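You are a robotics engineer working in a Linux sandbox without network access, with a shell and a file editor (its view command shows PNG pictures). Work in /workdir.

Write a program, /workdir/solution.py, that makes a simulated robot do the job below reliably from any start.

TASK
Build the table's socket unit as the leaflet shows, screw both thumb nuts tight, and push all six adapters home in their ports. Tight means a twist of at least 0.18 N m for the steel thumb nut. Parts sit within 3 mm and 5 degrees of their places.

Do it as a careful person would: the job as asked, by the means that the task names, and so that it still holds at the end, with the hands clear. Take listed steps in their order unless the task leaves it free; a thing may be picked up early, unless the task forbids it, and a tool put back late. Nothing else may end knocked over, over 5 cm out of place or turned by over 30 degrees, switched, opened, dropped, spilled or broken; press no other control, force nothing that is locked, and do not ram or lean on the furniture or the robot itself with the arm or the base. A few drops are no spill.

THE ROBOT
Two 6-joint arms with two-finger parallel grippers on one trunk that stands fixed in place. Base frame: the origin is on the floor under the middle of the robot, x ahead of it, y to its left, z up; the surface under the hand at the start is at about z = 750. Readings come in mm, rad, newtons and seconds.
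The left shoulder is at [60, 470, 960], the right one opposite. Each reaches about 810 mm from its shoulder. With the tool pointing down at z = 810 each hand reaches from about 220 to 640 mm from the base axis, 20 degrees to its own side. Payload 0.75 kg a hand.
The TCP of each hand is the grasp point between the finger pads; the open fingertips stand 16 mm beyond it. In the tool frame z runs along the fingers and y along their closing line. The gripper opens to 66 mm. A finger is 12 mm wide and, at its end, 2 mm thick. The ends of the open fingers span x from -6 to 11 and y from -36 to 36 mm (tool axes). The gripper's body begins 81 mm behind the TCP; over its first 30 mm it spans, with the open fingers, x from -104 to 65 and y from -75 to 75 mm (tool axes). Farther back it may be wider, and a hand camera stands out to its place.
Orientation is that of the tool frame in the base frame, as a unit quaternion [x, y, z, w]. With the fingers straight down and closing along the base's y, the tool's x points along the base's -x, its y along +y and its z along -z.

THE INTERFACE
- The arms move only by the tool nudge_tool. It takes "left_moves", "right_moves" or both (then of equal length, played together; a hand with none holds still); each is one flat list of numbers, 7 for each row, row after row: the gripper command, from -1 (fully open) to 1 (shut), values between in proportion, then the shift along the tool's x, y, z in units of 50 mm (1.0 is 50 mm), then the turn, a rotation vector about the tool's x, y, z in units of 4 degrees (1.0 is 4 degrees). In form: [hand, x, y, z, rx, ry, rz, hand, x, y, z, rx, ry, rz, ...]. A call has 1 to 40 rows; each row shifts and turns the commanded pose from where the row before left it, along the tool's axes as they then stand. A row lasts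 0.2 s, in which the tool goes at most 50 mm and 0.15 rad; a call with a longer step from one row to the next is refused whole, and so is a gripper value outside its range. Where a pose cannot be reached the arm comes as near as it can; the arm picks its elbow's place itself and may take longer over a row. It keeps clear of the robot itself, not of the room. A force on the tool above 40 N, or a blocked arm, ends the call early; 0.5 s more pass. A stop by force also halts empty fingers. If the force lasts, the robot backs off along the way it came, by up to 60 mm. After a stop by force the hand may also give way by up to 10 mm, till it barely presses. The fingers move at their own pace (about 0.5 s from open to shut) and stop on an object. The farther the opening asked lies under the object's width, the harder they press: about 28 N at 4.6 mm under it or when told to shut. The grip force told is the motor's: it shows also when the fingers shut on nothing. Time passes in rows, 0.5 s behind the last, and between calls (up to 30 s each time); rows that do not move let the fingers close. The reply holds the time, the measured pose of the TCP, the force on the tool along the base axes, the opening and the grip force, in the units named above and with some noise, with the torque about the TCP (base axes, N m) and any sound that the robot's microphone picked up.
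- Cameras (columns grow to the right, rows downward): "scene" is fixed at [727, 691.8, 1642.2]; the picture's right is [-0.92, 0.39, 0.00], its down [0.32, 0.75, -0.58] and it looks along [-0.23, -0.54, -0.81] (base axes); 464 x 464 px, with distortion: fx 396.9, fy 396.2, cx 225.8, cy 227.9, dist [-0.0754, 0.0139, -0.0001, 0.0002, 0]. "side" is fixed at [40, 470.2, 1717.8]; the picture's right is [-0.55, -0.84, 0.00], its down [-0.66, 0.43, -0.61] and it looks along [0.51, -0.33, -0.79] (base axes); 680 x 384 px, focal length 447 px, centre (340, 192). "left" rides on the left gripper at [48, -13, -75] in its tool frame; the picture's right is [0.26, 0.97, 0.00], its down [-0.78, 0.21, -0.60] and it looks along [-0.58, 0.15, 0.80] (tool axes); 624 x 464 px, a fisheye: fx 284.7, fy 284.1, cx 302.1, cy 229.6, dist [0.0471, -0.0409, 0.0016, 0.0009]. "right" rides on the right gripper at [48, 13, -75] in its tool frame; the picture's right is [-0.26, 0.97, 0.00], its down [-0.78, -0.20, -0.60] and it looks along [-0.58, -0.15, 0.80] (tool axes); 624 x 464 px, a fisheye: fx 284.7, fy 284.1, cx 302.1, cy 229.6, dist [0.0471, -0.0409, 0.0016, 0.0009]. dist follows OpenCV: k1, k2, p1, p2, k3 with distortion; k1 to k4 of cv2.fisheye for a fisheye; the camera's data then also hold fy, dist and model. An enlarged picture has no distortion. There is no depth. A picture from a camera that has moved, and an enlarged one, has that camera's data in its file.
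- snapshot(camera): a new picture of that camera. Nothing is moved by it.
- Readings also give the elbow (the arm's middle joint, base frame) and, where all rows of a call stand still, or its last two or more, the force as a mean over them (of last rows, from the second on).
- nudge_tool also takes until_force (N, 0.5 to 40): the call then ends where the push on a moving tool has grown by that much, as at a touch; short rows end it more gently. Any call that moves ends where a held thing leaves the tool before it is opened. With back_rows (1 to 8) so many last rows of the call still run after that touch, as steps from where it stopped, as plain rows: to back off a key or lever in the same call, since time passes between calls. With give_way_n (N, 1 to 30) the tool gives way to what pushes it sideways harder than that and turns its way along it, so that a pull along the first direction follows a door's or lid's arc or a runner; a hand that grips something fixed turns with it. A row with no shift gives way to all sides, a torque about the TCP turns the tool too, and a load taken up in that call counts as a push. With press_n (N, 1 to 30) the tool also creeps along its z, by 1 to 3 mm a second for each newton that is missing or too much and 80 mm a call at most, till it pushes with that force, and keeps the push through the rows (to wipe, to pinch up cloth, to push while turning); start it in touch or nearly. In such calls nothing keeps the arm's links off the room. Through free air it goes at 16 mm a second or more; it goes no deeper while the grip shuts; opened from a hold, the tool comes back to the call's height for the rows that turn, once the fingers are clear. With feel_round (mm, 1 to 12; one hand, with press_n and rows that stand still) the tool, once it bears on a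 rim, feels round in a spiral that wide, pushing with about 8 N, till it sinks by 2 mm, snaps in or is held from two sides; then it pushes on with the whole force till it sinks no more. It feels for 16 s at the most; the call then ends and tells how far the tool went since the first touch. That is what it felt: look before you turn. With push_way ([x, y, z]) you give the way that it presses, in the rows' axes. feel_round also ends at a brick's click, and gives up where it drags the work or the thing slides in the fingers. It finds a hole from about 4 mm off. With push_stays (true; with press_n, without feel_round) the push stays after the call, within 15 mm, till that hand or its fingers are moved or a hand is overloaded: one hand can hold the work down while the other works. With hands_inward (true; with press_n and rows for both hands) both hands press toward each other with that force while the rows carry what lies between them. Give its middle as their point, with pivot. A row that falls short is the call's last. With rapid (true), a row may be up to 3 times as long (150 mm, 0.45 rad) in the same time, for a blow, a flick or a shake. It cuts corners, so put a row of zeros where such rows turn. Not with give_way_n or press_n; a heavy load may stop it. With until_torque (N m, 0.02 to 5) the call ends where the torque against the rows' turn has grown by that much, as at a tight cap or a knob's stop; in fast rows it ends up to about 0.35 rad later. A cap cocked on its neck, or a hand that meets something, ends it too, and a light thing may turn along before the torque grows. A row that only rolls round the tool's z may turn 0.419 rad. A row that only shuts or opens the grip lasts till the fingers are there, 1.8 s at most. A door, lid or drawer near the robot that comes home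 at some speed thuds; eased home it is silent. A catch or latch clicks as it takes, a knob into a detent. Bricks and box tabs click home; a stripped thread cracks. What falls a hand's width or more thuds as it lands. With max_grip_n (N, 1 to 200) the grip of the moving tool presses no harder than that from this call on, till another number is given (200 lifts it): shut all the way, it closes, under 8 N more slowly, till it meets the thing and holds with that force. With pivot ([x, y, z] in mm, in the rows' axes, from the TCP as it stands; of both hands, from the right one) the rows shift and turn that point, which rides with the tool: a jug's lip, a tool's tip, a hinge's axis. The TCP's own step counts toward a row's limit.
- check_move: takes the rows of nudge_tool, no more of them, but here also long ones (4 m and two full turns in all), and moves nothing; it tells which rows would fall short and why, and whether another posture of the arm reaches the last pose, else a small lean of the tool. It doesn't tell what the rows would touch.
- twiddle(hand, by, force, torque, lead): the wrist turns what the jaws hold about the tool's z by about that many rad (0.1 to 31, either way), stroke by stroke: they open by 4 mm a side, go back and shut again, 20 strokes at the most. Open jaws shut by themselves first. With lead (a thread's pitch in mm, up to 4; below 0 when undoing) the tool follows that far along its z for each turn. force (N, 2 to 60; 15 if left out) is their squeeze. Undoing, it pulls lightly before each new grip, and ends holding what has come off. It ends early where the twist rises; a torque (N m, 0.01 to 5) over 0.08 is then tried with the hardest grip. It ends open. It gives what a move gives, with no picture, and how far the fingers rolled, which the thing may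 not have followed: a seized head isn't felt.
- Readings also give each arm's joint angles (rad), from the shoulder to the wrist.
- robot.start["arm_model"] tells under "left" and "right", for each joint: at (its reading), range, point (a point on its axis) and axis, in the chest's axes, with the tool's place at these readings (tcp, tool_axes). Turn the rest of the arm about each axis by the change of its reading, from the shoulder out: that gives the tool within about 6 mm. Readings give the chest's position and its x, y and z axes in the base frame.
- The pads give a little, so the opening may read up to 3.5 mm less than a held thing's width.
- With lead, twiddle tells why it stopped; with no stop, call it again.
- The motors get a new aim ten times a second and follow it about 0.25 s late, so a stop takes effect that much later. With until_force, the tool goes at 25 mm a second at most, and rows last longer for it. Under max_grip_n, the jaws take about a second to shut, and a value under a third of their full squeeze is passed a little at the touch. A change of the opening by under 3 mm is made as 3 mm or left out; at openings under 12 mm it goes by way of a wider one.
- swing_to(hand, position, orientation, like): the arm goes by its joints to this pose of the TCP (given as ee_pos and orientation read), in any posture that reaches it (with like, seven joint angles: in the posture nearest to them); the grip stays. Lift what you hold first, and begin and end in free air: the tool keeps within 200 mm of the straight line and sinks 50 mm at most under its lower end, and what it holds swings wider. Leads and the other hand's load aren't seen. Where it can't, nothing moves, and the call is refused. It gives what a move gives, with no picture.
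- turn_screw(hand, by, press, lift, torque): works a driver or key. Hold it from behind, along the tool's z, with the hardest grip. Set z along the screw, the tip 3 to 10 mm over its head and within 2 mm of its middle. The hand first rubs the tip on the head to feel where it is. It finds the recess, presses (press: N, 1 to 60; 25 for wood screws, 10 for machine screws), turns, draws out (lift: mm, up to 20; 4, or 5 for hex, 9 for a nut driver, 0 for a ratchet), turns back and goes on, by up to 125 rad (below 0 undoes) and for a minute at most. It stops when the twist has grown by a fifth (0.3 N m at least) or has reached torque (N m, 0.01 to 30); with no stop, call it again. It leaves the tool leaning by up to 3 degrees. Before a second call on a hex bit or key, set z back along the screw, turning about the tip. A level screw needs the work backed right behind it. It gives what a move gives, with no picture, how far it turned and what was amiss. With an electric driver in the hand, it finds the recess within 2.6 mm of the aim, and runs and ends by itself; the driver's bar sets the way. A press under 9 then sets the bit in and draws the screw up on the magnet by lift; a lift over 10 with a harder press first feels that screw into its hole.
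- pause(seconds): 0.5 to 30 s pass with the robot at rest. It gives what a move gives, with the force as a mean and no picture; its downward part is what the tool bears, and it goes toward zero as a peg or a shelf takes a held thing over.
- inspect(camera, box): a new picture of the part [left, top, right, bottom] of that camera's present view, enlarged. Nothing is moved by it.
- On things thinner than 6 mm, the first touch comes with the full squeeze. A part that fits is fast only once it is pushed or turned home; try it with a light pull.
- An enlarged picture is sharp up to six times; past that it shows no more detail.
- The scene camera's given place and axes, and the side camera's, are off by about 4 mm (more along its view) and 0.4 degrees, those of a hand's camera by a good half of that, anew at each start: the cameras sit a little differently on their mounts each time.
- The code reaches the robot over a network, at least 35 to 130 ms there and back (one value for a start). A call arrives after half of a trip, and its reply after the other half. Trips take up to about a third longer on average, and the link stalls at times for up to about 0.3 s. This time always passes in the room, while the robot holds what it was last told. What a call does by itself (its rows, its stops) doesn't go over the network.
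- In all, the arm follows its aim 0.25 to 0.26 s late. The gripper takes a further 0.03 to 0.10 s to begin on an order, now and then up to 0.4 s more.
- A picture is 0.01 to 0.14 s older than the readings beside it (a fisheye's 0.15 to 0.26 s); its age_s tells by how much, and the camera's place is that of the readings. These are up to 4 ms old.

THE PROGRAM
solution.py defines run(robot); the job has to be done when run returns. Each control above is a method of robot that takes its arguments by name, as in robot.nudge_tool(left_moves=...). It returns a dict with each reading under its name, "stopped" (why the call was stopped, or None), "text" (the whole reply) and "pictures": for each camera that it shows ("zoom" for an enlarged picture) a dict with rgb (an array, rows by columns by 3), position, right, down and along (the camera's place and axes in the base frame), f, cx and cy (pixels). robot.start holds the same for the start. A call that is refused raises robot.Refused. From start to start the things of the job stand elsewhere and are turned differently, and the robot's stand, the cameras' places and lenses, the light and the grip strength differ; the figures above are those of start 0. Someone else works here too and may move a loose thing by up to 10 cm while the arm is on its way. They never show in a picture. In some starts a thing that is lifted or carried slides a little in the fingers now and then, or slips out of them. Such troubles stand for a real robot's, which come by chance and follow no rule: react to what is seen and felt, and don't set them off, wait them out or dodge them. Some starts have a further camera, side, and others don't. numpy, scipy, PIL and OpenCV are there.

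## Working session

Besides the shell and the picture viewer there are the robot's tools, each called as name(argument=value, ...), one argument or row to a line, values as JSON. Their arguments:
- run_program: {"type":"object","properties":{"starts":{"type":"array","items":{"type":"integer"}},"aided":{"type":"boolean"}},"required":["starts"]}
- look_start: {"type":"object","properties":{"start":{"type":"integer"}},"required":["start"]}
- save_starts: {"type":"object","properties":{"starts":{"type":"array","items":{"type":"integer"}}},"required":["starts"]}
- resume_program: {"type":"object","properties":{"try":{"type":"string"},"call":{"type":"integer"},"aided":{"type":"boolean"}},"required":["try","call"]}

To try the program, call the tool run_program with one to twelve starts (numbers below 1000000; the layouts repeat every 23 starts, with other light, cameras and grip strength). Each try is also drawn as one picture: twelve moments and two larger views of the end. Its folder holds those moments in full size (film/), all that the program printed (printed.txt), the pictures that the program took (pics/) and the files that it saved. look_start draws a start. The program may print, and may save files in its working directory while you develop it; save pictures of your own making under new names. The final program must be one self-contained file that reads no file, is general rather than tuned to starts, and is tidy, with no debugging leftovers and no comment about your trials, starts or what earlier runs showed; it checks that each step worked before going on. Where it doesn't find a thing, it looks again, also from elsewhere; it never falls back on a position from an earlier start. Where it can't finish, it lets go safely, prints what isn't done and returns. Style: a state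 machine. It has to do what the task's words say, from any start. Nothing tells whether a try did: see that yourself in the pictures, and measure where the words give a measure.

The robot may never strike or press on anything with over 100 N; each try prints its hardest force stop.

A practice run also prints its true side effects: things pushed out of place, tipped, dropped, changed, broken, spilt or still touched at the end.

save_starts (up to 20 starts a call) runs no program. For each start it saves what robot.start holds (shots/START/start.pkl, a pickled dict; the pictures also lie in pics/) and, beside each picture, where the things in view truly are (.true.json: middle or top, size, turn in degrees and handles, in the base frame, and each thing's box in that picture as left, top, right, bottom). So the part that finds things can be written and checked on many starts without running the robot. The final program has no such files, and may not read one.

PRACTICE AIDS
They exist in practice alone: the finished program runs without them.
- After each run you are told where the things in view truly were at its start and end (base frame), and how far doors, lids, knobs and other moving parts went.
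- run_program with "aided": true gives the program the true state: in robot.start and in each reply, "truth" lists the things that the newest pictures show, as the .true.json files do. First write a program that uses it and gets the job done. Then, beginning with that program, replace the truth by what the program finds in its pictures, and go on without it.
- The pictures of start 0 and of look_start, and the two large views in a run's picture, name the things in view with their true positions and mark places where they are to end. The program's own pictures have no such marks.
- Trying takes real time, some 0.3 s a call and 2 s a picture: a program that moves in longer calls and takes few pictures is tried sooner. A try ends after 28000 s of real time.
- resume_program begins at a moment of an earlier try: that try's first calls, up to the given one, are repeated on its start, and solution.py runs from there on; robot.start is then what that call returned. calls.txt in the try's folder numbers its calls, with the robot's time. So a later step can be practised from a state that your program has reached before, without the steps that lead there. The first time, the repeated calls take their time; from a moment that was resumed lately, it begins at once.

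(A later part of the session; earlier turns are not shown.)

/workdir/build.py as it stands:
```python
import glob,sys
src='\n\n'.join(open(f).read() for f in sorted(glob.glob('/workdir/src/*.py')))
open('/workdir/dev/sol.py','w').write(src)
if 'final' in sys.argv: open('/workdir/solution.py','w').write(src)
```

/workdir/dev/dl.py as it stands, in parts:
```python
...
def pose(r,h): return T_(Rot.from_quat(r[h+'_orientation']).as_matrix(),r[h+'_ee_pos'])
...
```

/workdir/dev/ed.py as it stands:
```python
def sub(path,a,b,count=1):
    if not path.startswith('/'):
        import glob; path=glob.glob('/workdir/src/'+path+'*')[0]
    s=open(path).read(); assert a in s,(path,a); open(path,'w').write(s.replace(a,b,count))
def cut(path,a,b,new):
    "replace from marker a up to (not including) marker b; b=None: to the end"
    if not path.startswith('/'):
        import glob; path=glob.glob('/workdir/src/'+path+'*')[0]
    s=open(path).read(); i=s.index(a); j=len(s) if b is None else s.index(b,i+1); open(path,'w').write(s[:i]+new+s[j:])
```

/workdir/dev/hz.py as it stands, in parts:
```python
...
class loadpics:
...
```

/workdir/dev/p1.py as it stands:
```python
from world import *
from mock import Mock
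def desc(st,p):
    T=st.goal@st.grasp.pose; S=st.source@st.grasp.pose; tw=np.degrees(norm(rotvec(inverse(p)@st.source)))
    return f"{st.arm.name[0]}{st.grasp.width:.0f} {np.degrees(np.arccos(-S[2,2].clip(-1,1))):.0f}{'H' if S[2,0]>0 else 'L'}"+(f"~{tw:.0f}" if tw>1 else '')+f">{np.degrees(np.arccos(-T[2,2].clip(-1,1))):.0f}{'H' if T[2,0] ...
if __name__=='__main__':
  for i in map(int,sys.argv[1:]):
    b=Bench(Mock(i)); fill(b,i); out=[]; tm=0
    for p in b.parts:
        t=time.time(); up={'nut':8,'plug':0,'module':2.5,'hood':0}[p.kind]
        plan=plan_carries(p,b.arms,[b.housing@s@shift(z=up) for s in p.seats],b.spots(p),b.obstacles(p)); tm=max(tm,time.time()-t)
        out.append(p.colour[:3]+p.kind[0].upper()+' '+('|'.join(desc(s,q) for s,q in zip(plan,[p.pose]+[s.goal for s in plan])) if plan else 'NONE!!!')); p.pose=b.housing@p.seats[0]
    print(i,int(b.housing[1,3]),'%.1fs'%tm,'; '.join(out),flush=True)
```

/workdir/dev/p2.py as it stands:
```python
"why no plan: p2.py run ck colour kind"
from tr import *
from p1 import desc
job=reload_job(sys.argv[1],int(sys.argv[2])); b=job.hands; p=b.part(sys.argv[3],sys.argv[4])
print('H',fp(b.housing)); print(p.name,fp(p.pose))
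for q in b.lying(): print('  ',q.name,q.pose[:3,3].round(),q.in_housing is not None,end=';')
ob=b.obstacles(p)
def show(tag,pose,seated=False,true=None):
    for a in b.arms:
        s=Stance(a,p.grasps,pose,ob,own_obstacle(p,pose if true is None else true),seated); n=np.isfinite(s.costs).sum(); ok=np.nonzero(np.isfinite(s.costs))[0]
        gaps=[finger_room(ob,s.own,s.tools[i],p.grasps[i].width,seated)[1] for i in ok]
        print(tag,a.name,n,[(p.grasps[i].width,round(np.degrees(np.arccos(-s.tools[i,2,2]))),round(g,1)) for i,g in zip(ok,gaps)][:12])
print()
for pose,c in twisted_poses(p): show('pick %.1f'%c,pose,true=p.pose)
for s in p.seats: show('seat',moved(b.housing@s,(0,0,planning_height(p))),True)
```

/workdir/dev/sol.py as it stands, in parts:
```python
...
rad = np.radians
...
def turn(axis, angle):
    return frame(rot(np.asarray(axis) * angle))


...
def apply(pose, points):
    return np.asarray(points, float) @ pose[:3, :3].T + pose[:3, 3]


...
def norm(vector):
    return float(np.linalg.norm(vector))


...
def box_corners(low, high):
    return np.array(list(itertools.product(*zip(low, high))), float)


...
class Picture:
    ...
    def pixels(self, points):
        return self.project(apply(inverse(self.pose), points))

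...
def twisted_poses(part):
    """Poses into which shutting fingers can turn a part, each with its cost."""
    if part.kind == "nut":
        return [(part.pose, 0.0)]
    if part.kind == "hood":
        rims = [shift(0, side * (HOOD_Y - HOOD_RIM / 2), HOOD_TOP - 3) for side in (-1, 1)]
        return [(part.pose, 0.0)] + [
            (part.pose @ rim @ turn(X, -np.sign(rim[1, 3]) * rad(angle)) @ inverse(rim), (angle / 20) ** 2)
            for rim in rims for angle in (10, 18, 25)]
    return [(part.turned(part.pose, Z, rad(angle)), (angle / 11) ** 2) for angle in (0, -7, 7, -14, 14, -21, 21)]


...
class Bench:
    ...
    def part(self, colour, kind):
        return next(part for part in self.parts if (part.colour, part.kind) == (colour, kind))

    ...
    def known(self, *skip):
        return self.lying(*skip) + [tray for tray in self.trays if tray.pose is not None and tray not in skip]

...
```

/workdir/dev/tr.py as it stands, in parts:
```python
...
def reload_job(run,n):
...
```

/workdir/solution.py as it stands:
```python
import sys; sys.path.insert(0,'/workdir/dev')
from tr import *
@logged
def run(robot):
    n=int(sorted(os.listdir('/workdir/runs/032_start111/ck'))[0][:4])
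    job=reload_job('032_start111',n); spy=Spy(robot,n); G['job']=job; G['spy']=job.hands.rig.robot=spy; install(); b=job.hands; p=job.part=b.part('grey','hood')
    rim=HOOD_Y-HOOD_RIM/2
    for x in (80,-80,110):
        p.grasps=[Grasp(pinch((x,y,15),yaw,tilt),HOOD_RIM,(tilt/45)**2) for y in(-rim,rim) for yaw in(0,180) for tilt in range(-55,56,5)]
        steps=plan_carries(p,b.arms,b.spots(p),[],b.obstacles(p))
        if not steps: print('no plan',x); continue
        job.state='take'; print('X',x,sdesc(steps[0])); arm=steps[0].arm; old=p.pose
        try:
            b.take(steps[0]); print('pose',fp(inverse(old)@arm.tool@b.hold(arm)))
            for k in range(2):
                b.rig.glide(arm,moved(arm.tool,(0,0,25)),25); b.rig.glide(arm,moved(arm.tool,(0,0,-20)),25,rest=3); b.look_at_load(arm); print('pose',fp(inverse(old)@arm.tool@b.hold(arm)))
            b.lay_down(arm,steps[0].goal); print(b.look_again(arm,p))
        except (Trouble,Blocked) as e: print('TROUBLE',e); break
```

```bash
cd /workdir/dev; python3 - <<'EOF'
from ed import *
sub('60','''        return [(part.pose, 0.0)]
    if part.kind == "hood":''','''        return [(part.pose @ turn(Z, rad(angle)), 0.0) for angle in (0, 5, 10)]
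    if part.kind == "hood":''')
EOF
cd ..; python3 build.py; cd dev; ls ../runs/032_start122/ck | grep 05[6-9]; python3 p2.py 032_start122 578 left nut | tail -n +4 | grep pick | cut -c1-400; python3 - <<'EOF'
from tr import *
job=reload_job('032_start122',578); b=job.hands; p=b.part('left','nut'); print(p.pose[:3,3]); 
for th in b.known(p):
    c=th.centre
    if norm(c-p.centre)<200: print(getattr(th,'name','tray'),c.round())
print([ (apply(P,box_corners(l,h)).min(0).round(),apply(P,box_corners(l,h)).max(0).round()) for P,l,h in b.fixtures])
EOF
```

```text
0578.pkl
0582.pkl
0587.pkl
0591.pkl
0596.pkl
1057.pkl
1059.pkl
pick 0.0 left 0 []
pick 0.0 right 25 [(26.0, 40, np.float64(2.1)), (26.0, 48, np.float64(-8.3)), (26.0, 55, np.float64(-19.6)), (26.0, 40, np.float64(2.0)), (26.0, 40, np.float64(-1.3)), (26.0, 48, np.float64(-13.8)), (26.0, 55, np.float64(-18.7)), (26.0, 40, np.float64(2.0)), (26.0, 48, np.float64(-4.3)), (26.0, 55, np.float64(-18.4)), (26.0, 40, np.float64(-17.3)), (26.0, 48, np.float64(-21.9))]
pick 0.0 left 0 []
pick 0.0 right 23 [(26.0, 40, np.float64(2.1)), (26.0, 48, np.float64(-8.3)), (26.0, 55, np.float64(-19.6)), (26.0, 40, np.float64(-3.4)), (26.0, 40, np.float64(-1.2)), (26.0, 48, np.float64(-13.8)), (26.0, 55, np.float64(-20.0)), (26.0, 48, np.float64(-0.3)), (26.0, 55, np.float64(-13.9)), (26.0, 40, np.float64(-17.5)), (26.0, 48, np.float64(-21.9)), (26.0, 55, np.float64(-28.6))]
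pick 0.0 left 0 []
pick 0.0 right 23 [(26.0, 40, np.float64(2.1)), (26.0, 40, np.float64(-2.1)), (26.0, 48, np.float64(-13.8)), (26.0, 55, np.float64(-19.5)), (26.0, 40, np.float64(-1.5)), (26.0, 48, np.float64(-13.2)), (26.0, 55, np.float64(-19.6)), (26.0, 48, np.float64(-21.9)), (26.0, 55, np.float64(-28.6)), (26.0, 40, np.float64(-17.5)), (26.0, 48, np.float64(-21.9)), (26.0, 55, np.float64(-28.7))]
[ 730.7  -272.72  749.76]
red plug [ 747. -374.  758.]
green plug [ 561. -346.  799.]
yellow plug [ 610. -345.  793.]
orange plug [ 561. -255.  792.]
[(array([ 670., -196.,  745.]), array([ 778.,  194., 1078.])), (array([ 670., -196.,  750.]), array([866., 194., 755.]))]
```

```bash
cd /workdir; python3 build.py final
```

```text
(no output)
```

run_program(
  starts=[115,116],
)

```text
start 115: the program ran to its end; ended at 1660 s after 1014 calls; force stops 4, the hardest at 40 N; side effects: none; picture: runs/037_start115/film.png
truly, at the start (base frame, mm): switch module middle [385.0, 196.0, 772.0], turned -82.0 degrees; mains module middle [420.0, 395.0, 776.0], turned -90.0 degrees; mains module middle [707.0, 337.0, 771.0], turned 57.0 degrees; data module middle [600.0, 410.0, 776.0], turned -90.0 degrees; video module middle [380.0, 91.0, 771.0], turned -82.0 degrees; network module middle [786.0, 457.0, 771.0], turned 148.0 degrees; audio module middle [600.0, 355.0, 776.0], turned -90.0 degrees; socket hood middle [610.0, 58.0, 760.0], turned -88.0 degrees; charger middle [693.0, -234.0, 761.0], turned -162.0 degrees; charger middle [708.0, -343.0, 761.0], turned 84.0 degrees; memory stick middle [500.0, -205.0, 790.0], turned -90.0 degrees; video receiver middle [555.0, -295.0, 795.0], turned -90.0 degrees; network adapter middle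 [605.0, -295.0, 788.0], turned -90.0 degrees; audio receiver middle [555.0, -205.0, 786.0], turned -90.0 degrees; steel thumb nut middle [456.0, -369.0, 758.0], turned 175.0 degrees; steel thumb nut middle [420.0, -290.0, 766.0], turned -90.0 degrees
truly, at the end (base frame, mm): switch module middle [513.0, 164.0, 780.0], turned 89.0 degrees; mains module middle [513.0, 124.0, 779.0], turned 89.0 degrees; mains module middle [512.0, 75.0, 779.0], turned 89.0 degrees; data module middle [511.0, 35.0, 779.0], turned -91.0 degrees; video module middle [511.0, 4.0, 779.0], turned -91.0 degrees; network module middle [510.0, -27.0, 779.0], turned 89.0 degrees; audio module middle [510.0, -57.0, 779.0], turned -91.0 degrees; socket hood middle [512.0, 54.0, 783.0], turned -91.0 degrees; charger middle [513.0, 124.0, 812.0], turned 89.0 degrees; charger middle [512.0, 75.0, 811.0], turned 89.0 degrees; memory stick middle [511.0, 35.0, 815.0], turned -91.0 degrees; video receiver middle [511.0, 4.0, 821.0], turned -91.0 degrees; network adapter middle [510.0, -27.0, 814.0], turned -91.0 degrees; audio receiver middle [510.0, -57.0, 811.0], turned -90.0 degrees; steel thumb nut middle [513.0, 196.0, 801.0], turned -129.0 degrees; steel thumb nut middle [510.0, -89.0, 801.0], turned -135.0 degrees
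The socket unit is built, both nuts are tight and all six adapters are home.

start 116: the program ran to its end; ended at 1836 s after 1075 calls; force stops 0; side effects: none; picture: runs/037_start116/film.png
truly, at the start (base frame, mm): switch module middle [680.0, 240.0, 772.0], turned 35.0 degrees; mains module middle [420.0, 245.0, 776.0], turned -90.0 degrees; mains module middle [574.0, 324.0, 771.0], turned -91.0 degrees; data module middle [600.0, 260.0, 776.0], turned -90.0 degrees; video module middle [702.0, 161.0, 771.0], turned 110.0 degrees; network module middle [746.0, 251.0, 771.0], turned 48.0 degrees; audio module middle [600.0, 205.0, 776.0], turned -90.0 degrees; socket hood middle [616.0, -76.0, 760.0], turned -89.0 degrees; charger middle [378.0, -133.0, 761.0], turned -69.0 degrees; charger middle [367.0, -481.0, 765.0], turned 9.0 degrees; memory stick middle [500.0, -355.0, 790.0], turned -90.0 degrees; video receiver middle [555.0, -445.0, 795.0], turned -90.0 degrees; network adapter middle [605.0, -445.0, 788.0], turned -90.0 degrees; audio receiver middle [555.0, -355.0, 786.0], turned -90.0 degrees; steel thumb nut middle [583.0, -527.0, 758.0], turned -127.0 degrees; steel thumb nut middle [420.0, -440.0, 766.0], turned -90.0 degrees
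truly, at the end (base frame, mm): switch module middle [516.0, 11.0, 780.0], turned 90.0 degrees; mains module middle [516.0, -28.0, 779.0], turned -90.0 degrees; mains module middle [516.0, -77.0, 779.0], turned 90.0 degrees; data module middle [516.0, -117.0, 779.0], turned -90.0 degrees; video module middle [516.0, -148.0, 779.0], turned 90.0 degrees; network module middle [516.0, -179.0, 779.0], turned 90.0 degrees; audio module middle [516.0, -209.0, 779.0], turned -90.0 degrees; socket hood middle [516.0, -100.0, 783.0], turned -90.0 degrees; charger middle [516.0, -28.0, 812.0], turned 90.0 degrees; charger middle [516.0, -78.0, 812.0], turned 90.0 degrees; memory stick middle [516.0, -117.0, 815.0], turned -90.0 degrees; video receiver middle [516.0, -148.0, 820.0], turned -91.0 degrees; network adapter middle [516.0, -179.0, 813.0], turned -90.0 degrees; audio receiver middle [516.0, -209.0, 811.0], turned -90.0 degrees; steel thumb nut middle [516.0, 44.0, 801.0], turned -124.0 degrees; steel thumb nut middle [516.0, -241.0, 801.0], turned 167.0 degrees
The socket unit is built, both nuts are tight and all six adapters are home.
```

```bash
cd /workdir; head -c 600 runs/037_start115/calls.txt; grep -n -i "force\|stop" runs/037_start115/calls.txt | head -20; cat runs/037_start115/printed.txt | tail -3
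```

```text
1 1.2 s swing_to
2 3.9 s nudge_tool
3 4.7 s swing_to
4 6.6 s nudge_tool
5 6.7 s snapshot
6 12.2 s nudge_tool
7 12.3 s inspect
8 21.1 s nudge_tool
9 22.1 s nudge_tool
10 22.3 s inspect
11 26.5 s nudge_tool
12 26.6 s inspect
13 29.9 s nudge_tool
14 30.0 s inspect
15 35.6 s nudge_tool
16 38.6 s nudge_tool
17 38.7 s snapshot
18 44.9 s nudge_tool
19 45.0 s inspect
20 48.7 s nudge_tool
21 48.8 s inspect
22 55.5 s nudge_tool
23 55.6 s inspect
24 59.4 s nudge_tool
25 59.5 s inspect
26 65.7 s nudge_tool
27 65.8 s snapshot
28 66.5 s inspect
29 67.0 s inspect
30 67.5 s inspect
31 67.9 s inspect
32 68.5 sThe socket unit is built, both nuts are tight and all six adapters are home.
```

View /workdir/runs/037_start115/film.png

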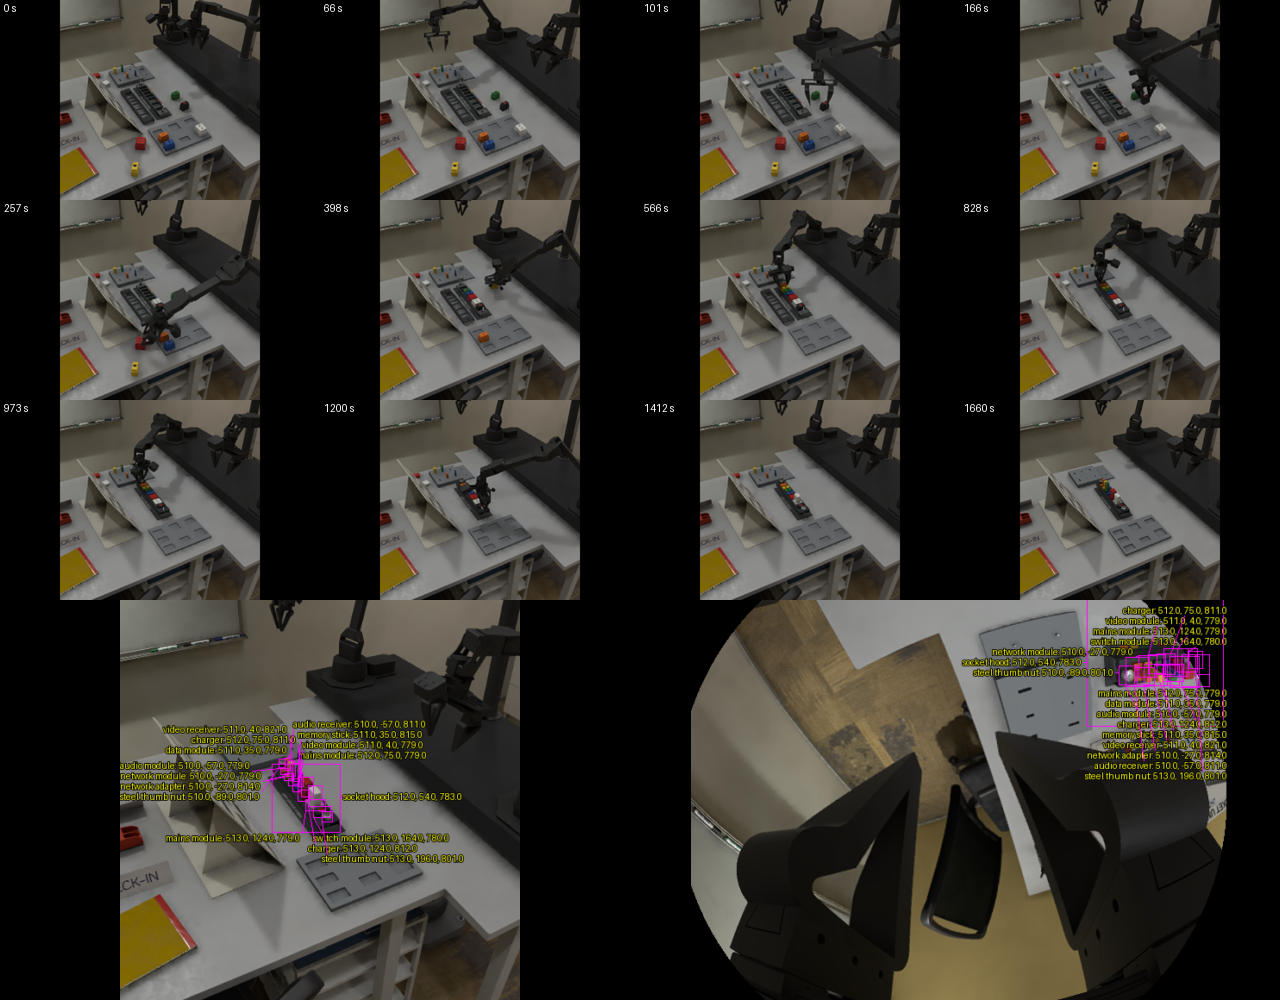

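```bash
cd /workdir/dev; cat > sym.py <<'EOF'
from tr import *
ims=[]
for name in ('black module','white module','blue module','green module','yellow module','orange module'):
    row=[]
    for run in ('032_start107','032_start108','032_start112','032_start113','032_start109','032_start110'):
        PP=loadpics(run)
        for i,Q in enumerate(PP.L):
            if Q.tag=='check '+name and any(f[0]==name and f[1] is not None for f in Q.fits):
                P=PP[i]; pose=[f[1] for f in Q.fits if f[0]==name][-1]; px=P.pixels(apply(pose,box_corners((-24,-24,10),(24,24,44)))); c=px.mean(0); h=np.ptp(px,axis=0).max()/2
                M=np.float32([[100/h,0,100-c[0]*100/h],[0,100/h,100-c[1]*100/h]]); row.append(cv2.warpAffine(P.raw,M,(200,200),flags=cv2.INTER_CUBIC)); break
    ims.append(np.hstack((row+[np.zeros((200,200,3),np.uint8)]*6)[:6]))
im=np.vstack(ims); cv2.imwrite('/workdir/v/m.png',(255*(im[...,::-1]/255)**0.75).astype(np.uint8))
EOF
python3 sym.py
```

```text
(no output)
```

View /workdir/v/m.png

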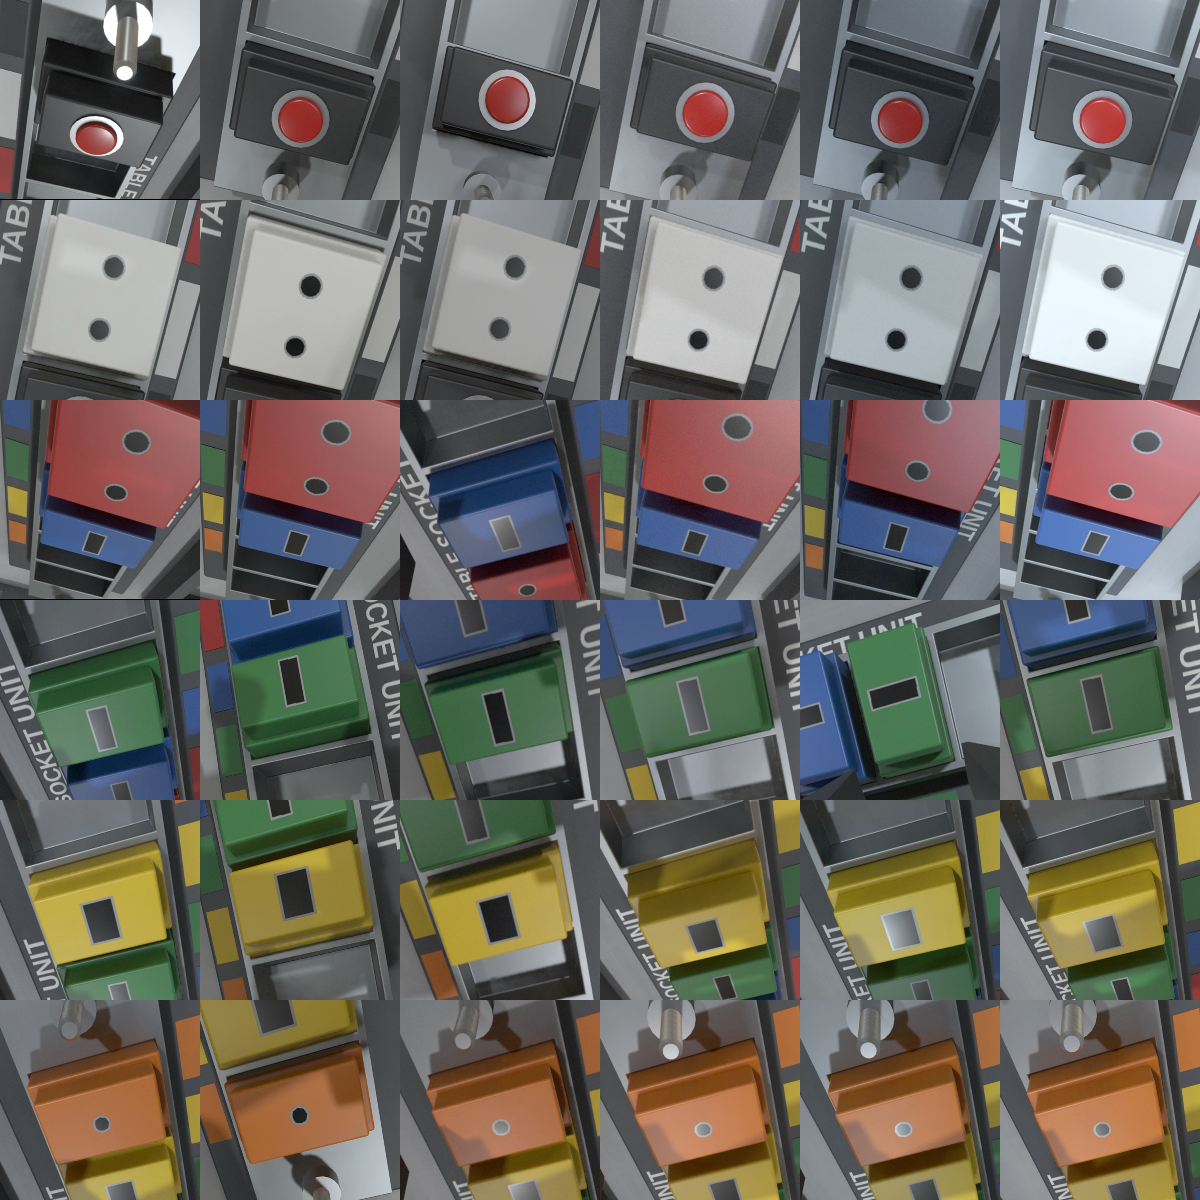

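```bash
cd /workdir && ls && wc -l src/*.py && cat dev/whole.py && cat dev/tr.py
```

```text
build.py
dev
lt.py
montage.py
pics
runs
shots
solution.py
src
start0
v
06:40 rewrote 80_hands, 85_nuts (Fitter), 90_job (all states), confirm stage in survey. dev/crop.py cols RUN:i,j = close crop with overlay.
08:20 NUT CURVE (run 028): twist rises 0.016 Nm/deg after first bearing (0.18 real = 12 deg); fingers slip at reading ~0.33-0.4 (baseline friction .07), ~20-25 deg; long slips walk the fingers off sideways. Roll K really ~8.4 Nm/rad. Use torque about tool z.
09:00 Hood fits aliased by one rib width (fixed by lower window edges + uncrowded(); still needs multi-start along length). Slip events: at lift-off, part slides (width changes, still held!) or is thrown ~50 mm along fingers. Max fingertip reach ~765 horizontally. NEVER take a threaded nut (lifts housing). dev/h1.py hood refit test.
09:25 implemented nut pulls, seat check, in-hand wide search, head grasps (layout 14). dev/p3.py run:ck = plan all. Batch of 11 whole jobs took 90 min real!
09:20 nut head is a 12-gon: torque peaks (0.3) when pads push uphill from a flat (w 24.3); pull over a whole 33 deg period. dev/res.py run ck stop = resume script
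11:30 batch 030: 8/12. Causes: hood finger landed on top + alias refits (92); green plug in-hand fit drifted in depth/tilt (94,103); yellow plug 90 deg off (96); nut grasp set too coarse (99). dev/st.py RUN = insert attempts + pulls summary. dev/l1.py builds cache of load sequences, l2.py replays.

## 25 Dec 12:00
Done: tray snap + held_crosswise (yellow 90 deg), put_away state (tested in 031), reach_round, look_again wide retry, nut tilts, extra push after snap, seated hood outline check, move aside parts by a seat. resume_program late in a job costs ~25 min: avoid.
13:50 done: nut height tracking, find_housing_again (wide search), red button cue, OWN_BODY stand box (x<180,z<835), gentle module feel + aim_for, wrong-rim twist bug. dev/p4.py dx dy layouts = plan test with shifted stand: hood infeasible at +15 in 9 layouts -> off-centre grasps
    10 src/00_head.py
   125 src/10_geometry.py
   258 src/20_shapes.py
   257 src/30_vision.py
    99 src/35_search.py
   367 src/40_arm.py
   133 src/50_room.py
   200 src/55_things.py
   139 src/60_plan.py
   217 src/70_bench.py
   283 src/75_lookout.py
   329 src/80_hands.py
   107 src/85_nuts.py
   202 src/90_job.py
  2726 total
import sys; sys.path.insert(0,'/workdir/dev')
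from tr import *
@logged
def run(robot):
    spy=Spy(robot); job=Job(spy); drive(job,spy,lambda j:j.state=='choose')
    if robot.start.get('truth'): report(job.hands,layout_of(spy))
    drive(job,spy)
"tracing harness round the real program"
from world import *
import functools,copy
def deg(T): return np.degrees(rotvec(T))
def txt(r): return ' | '.join(l for l in r['text'].split('\n') if l and not any(l.startswith(k) for k in('left_','right_','chest','time_s','stops so far','left joints','right joints')))[:150]
def now(): return '%6.1f'%G.get('t',0)
def relseat(b,arm):
    if arm.load is None: return ''
    W=arm.tool@b.hold(arm); S=G.get('seat')
    if S is None or norm(S[:2,3]-W[:2,3])>25: return 'at '+str(W[:3,3].round())
    return 'rel '+fp(inverse(S)@W)
def tru(b,part,pose=None):
    spy=G['spy']; pose=part.pose if pose is None else pose
    if not getattr(spy,'things',None) or pose is None: return ''
    lo,hi=part.corners.min(0),part.corners.max(0); c=apply(pose,(lo+hi)/2)
    t=min(spy.things,key=lambda t:norm(np.subtract(t['centre'],c))); return f"TRUE {t['name']} {t['centre']} y{t['yaw']} t{t['tilt']}"
def wrap_(cls,name,after):
    f=getattr(cls,name); f=getattr(f,'__wrapped__',f)
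    @functools.wraps(f)
    def g(s,*a,**k):
        r=f(s,*a,**k); after(s,r,*a,**k); return r
    setattr(cls,name,g)
def addfit(picture,shape,pose):
    if getattr(picture,'kept',None) is not None and pose is not None: G['pics'][picture.kept].fits.append((shape,pose))
def trunut(): return ''
def install():
    def on_call(s,r,control,**k):
        G['t']=r.get('time_s') or G.get('t',0); x=txt(r) if control not in('snapshot','inspect') else ''
        if x and G.get('verbose',1): print(now(),'      !',control,x)
    wrap_(Rig,'call',on_call)
    def on_pic(s,P,arm,*a,**k):
        j=G.get('job'); keep(P,f"{j.state} {j.part.name if j.part else ''}" if j else ''); P.kept=len(G['pics'])-1; Q=G['pics'][-1]; Q.fits=[]; Q.arm.load=Q.arm.grasp=None
        Q.rgb=cv2.imencode('.jpg',Q.rgb,[1,95])[1]
    wrap_(Rig,'picture',on_pic)
    B=lambda:G['job'].hands
    def on_part(s,f,P,part,poses,*a,**k):
        addfit(P,part.name,f.pose); print(now(),f'    #{P.kept} {part.name} sup {f.support:.2f} n {f.count} moved',f.pose[:3,3]-poses[0][:3,3],deg(f.pose@inverse(poses[0])).round(1),tru(s,part,f.pose))
    wrap_(Bench,'fit_part',on_part)
    f0=getattr(Bench.fit_load,'__wrapped__',Bench.fit_load)
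    def fit_load(s,P,*a,**k):
        arm=P.arm; old=s.hold(arm); f=f0(s,P,*a,**k); d=shift(z=-PAD)@arm.mount@inverse(P.pose)@f.pose@inverse(old)@shift(z=PAD); addfit(P,arm.load.name,f.pose)
        print(now(),f'    #{P.kept} load sup {f.support:.2f} n {f.count} change',fp(d),'w %.1f'%arm.opening,tru(s,arm.load,f.pose)); return f
    fit_load.__wrapped__=f0; Bench.fit_load=fit_load
    def on_h(s,H,P,*a,**k):
        addfit(P,'housing',H); print(now(),f'    #{P.kept} housing',None if H is None else fp(inverse(s.housing)@H))
    wrap_(Bench,'fit_housing',on_h)
    def on_ident(s,r,arm,spot,parts): print(now(),'  identify',parts[0].tone,spot[:2],'->',[r.name] if r else [])
    wrap_(Lookout,'identify',on_ident)
    wrap_(Lookout,'go_near',lambda s,r,part:print(now(),'  near',part.name))
    wrap_(Lookout,'search_view',lambda s,r,arm,most:print(now(),'  view',arm.name,(arm.tool@arm.mount)[:3,3].round(),'missing',[p.name for p in s.missing()]))
    def on_seat(s,S,arm,*a,**k): G['seat']=S; print(now(),'    seat',relseat(s,arm))
    wrap_(Hands,'sight_seat',on_seat)
    def on_glide(s,r,arm,goal,speed=30,*a,**k):
        if speed<=6: print(now(),'    crept',(arm.tool[:3,3]-goal[:3,3]).round(1),deg(arm.tool@inverse(goal)).round(1),relseat(B(),arm))
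    wrap_(Rig,'glide',on_glide)
    wrap_(Rig,'press',lambda s,r,arm,goal,n,*a,**k:print(now(),f'    press {n}',relseat(B(),arm),'F',arm.force.round()))
    wrap_(Rig,'feel',lambda s,r,arm,*a,**k:print(now(),'    feel',relseat(B(),arm),'F',arm.force.round()))
    def on_open(s,r,arm,o):
        if o==0: print(now(),f'    shut {arm.opening} {arm.squeeze}')
    wrap_(Rig,'set_opening',on_open)
    def on_wind(s,r,arm,start,path,*a,**k):
        d=arm.tool@inverse(arm.pose_at(path[-1])); print(now(),'    stroke',len(path),'err',(arm.tool[:3,3]-arm.pose_at(path[-1])[:3,3]).round(1),'lag %.1f'%deg(d)[2],'tw %.0f'%(100*twist_felt(arm)),'w',arm.opening,'F',arm.force.round(),trunut())
    wrap_(Rig,'wind',on_wind)
    wrap_(Fitter,'stroke_for',lambda s,r,nut:print(now(),'  strokes',r[0].name,len(r[1]),'tilt %.0f'%np.degrees(np.arccos(-r[1][0,2,2])),'z %.1f'%r[1][0,2,3]))
    wrap_(Fitter,'pull_tight',lambda s,r,arm,tools,fr:print(now(),'  PULL %.0f friction %.0f'%(100*r,100*fr)))
    wrap_(Hands,'height_in_seat',lambda s,r,P,part,seat,most:(addfit(P,part.name,None if r is None else moved(seat,r*Z)),print(now(),f'    #{P.kept} height',None if r is None else round(r,1),tru(s,part,seat))))
    wrap_(Hands,'is_in_place',lambda s,r,arm,part:r or print(now(),'  NOT IN PLACE',part.name))
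def sdesc(st):
    T=st.goal@st.grasp.pose; S=st.source@st.grasp.pose; sl=lambda T:f"{np.degrees(np.arccos(-T[2,2].clip(-1,1))):.0f}{'H' if T[2,0]>0 else 'L'}"
    p=st.part; tw=np.degrees(norm(rotvec(inverse(p.pose)@st.source))) if G['job'].state=='take' else 0
    return f"{'' if p is G['job'].part else 'ASIDE '+p.name+' '}{st.arm.name} w{st.grasp.width:.0f} {sl(S)}{f'~{tw:.0f}' if tw>1 else ''}>{sl(T)} to {st.goal[:2,3].round()}"
def drive(job,spy,stop=lambda job:False):
    os.makedirs('ck',exist_ok=True); G['job']=job; G['spy']=job.hands.rig.robot=spy; install()
    while job.state!='end' and not stop(job):
        if job.state in('choose','put_away','insert','tighten','find','review','press_home'):
            os.makedirs('ck',exist_ok=True); pickle.dump(job,open(f'ck/{spy.n:04d}.pkl','wb'))
        if job.state not in('plan','choose'): print(now(),f'[{spy.n}] {job.state.upper()}',job.part.name if job.part else '',sdesc(job.step) if job.state in('take','insert','lay_down') else '')
        try: job.state=getattr(job,job.state)()
        except (Trouble,Blocked,np.linalg.LinAlgError) as t: print(now(),'  TROUBLE',t); job.state=job.note(t)
    pickle.dump(job,open(f'ck/{spy.n:04d}.pkl','wb')); print(now(),f'[{spy.n}] stop',job.state)
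def report(b,i):
    T=truth_list(i); E=[]
    for p in b.parts:
        if p.pose is None: print('R MISSING',p.name); continue
        lo,hi=p.corners.min(0),p.corners.max(0); c=apply(p.pose,(lo+hi)/2); t=min(T,key=lambda t:norm(c-t['centre']))
        E.append((p,t,c-t['centre'],np.degrees(np.arccos(p.pose[2,2].clip(-1,1)))))
    m=np.median([e[2] for e in E],0); print('R shift',m.round(1),'odd:',*[f"{p.name}={t['name']} {(e-m).round()} t{tl:.0f}/{t['tilt']};" for p,t,e,tl in E if norm(e-m)>6 or abs(tl-t['tilt'])>4 or (p.kind=='module')!=('module' in t['name'])])
    print('trays',[None if t.pose is None else fp(t.pose) for t in b.trays],'housing',fp(b.housing))
def reload_job(run,n):
    job=pickle.load(open(f'/workdir/runs/{run}/ck/{n:04d}.pkl','rb')); b=job.hands; b.housing_shape=housing_shape()
    for p,q in zip(b.parts,all_parts()):
        for k,v in q.__dict__.items():
            if k not in p.__dict__ or k in('shape','grasps','boxes','corners','middle','balls','radius','pieces','seats'): p.__dict__[k]=v
    job.__dict__.setdefault('tries',0); b.__dict__.setdefault('housing_seen',True)
    for a in b.arms:
        if 'first_in_view' not in a.__dict__: a.first_in_view=a.load_in_view
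    return job
```

```bash
cd /workdir && python3 build.py && cp solution.py /tmp/solution_final_1410.py && cp dev/whole.py solution.py
```

```text
(no output)
```

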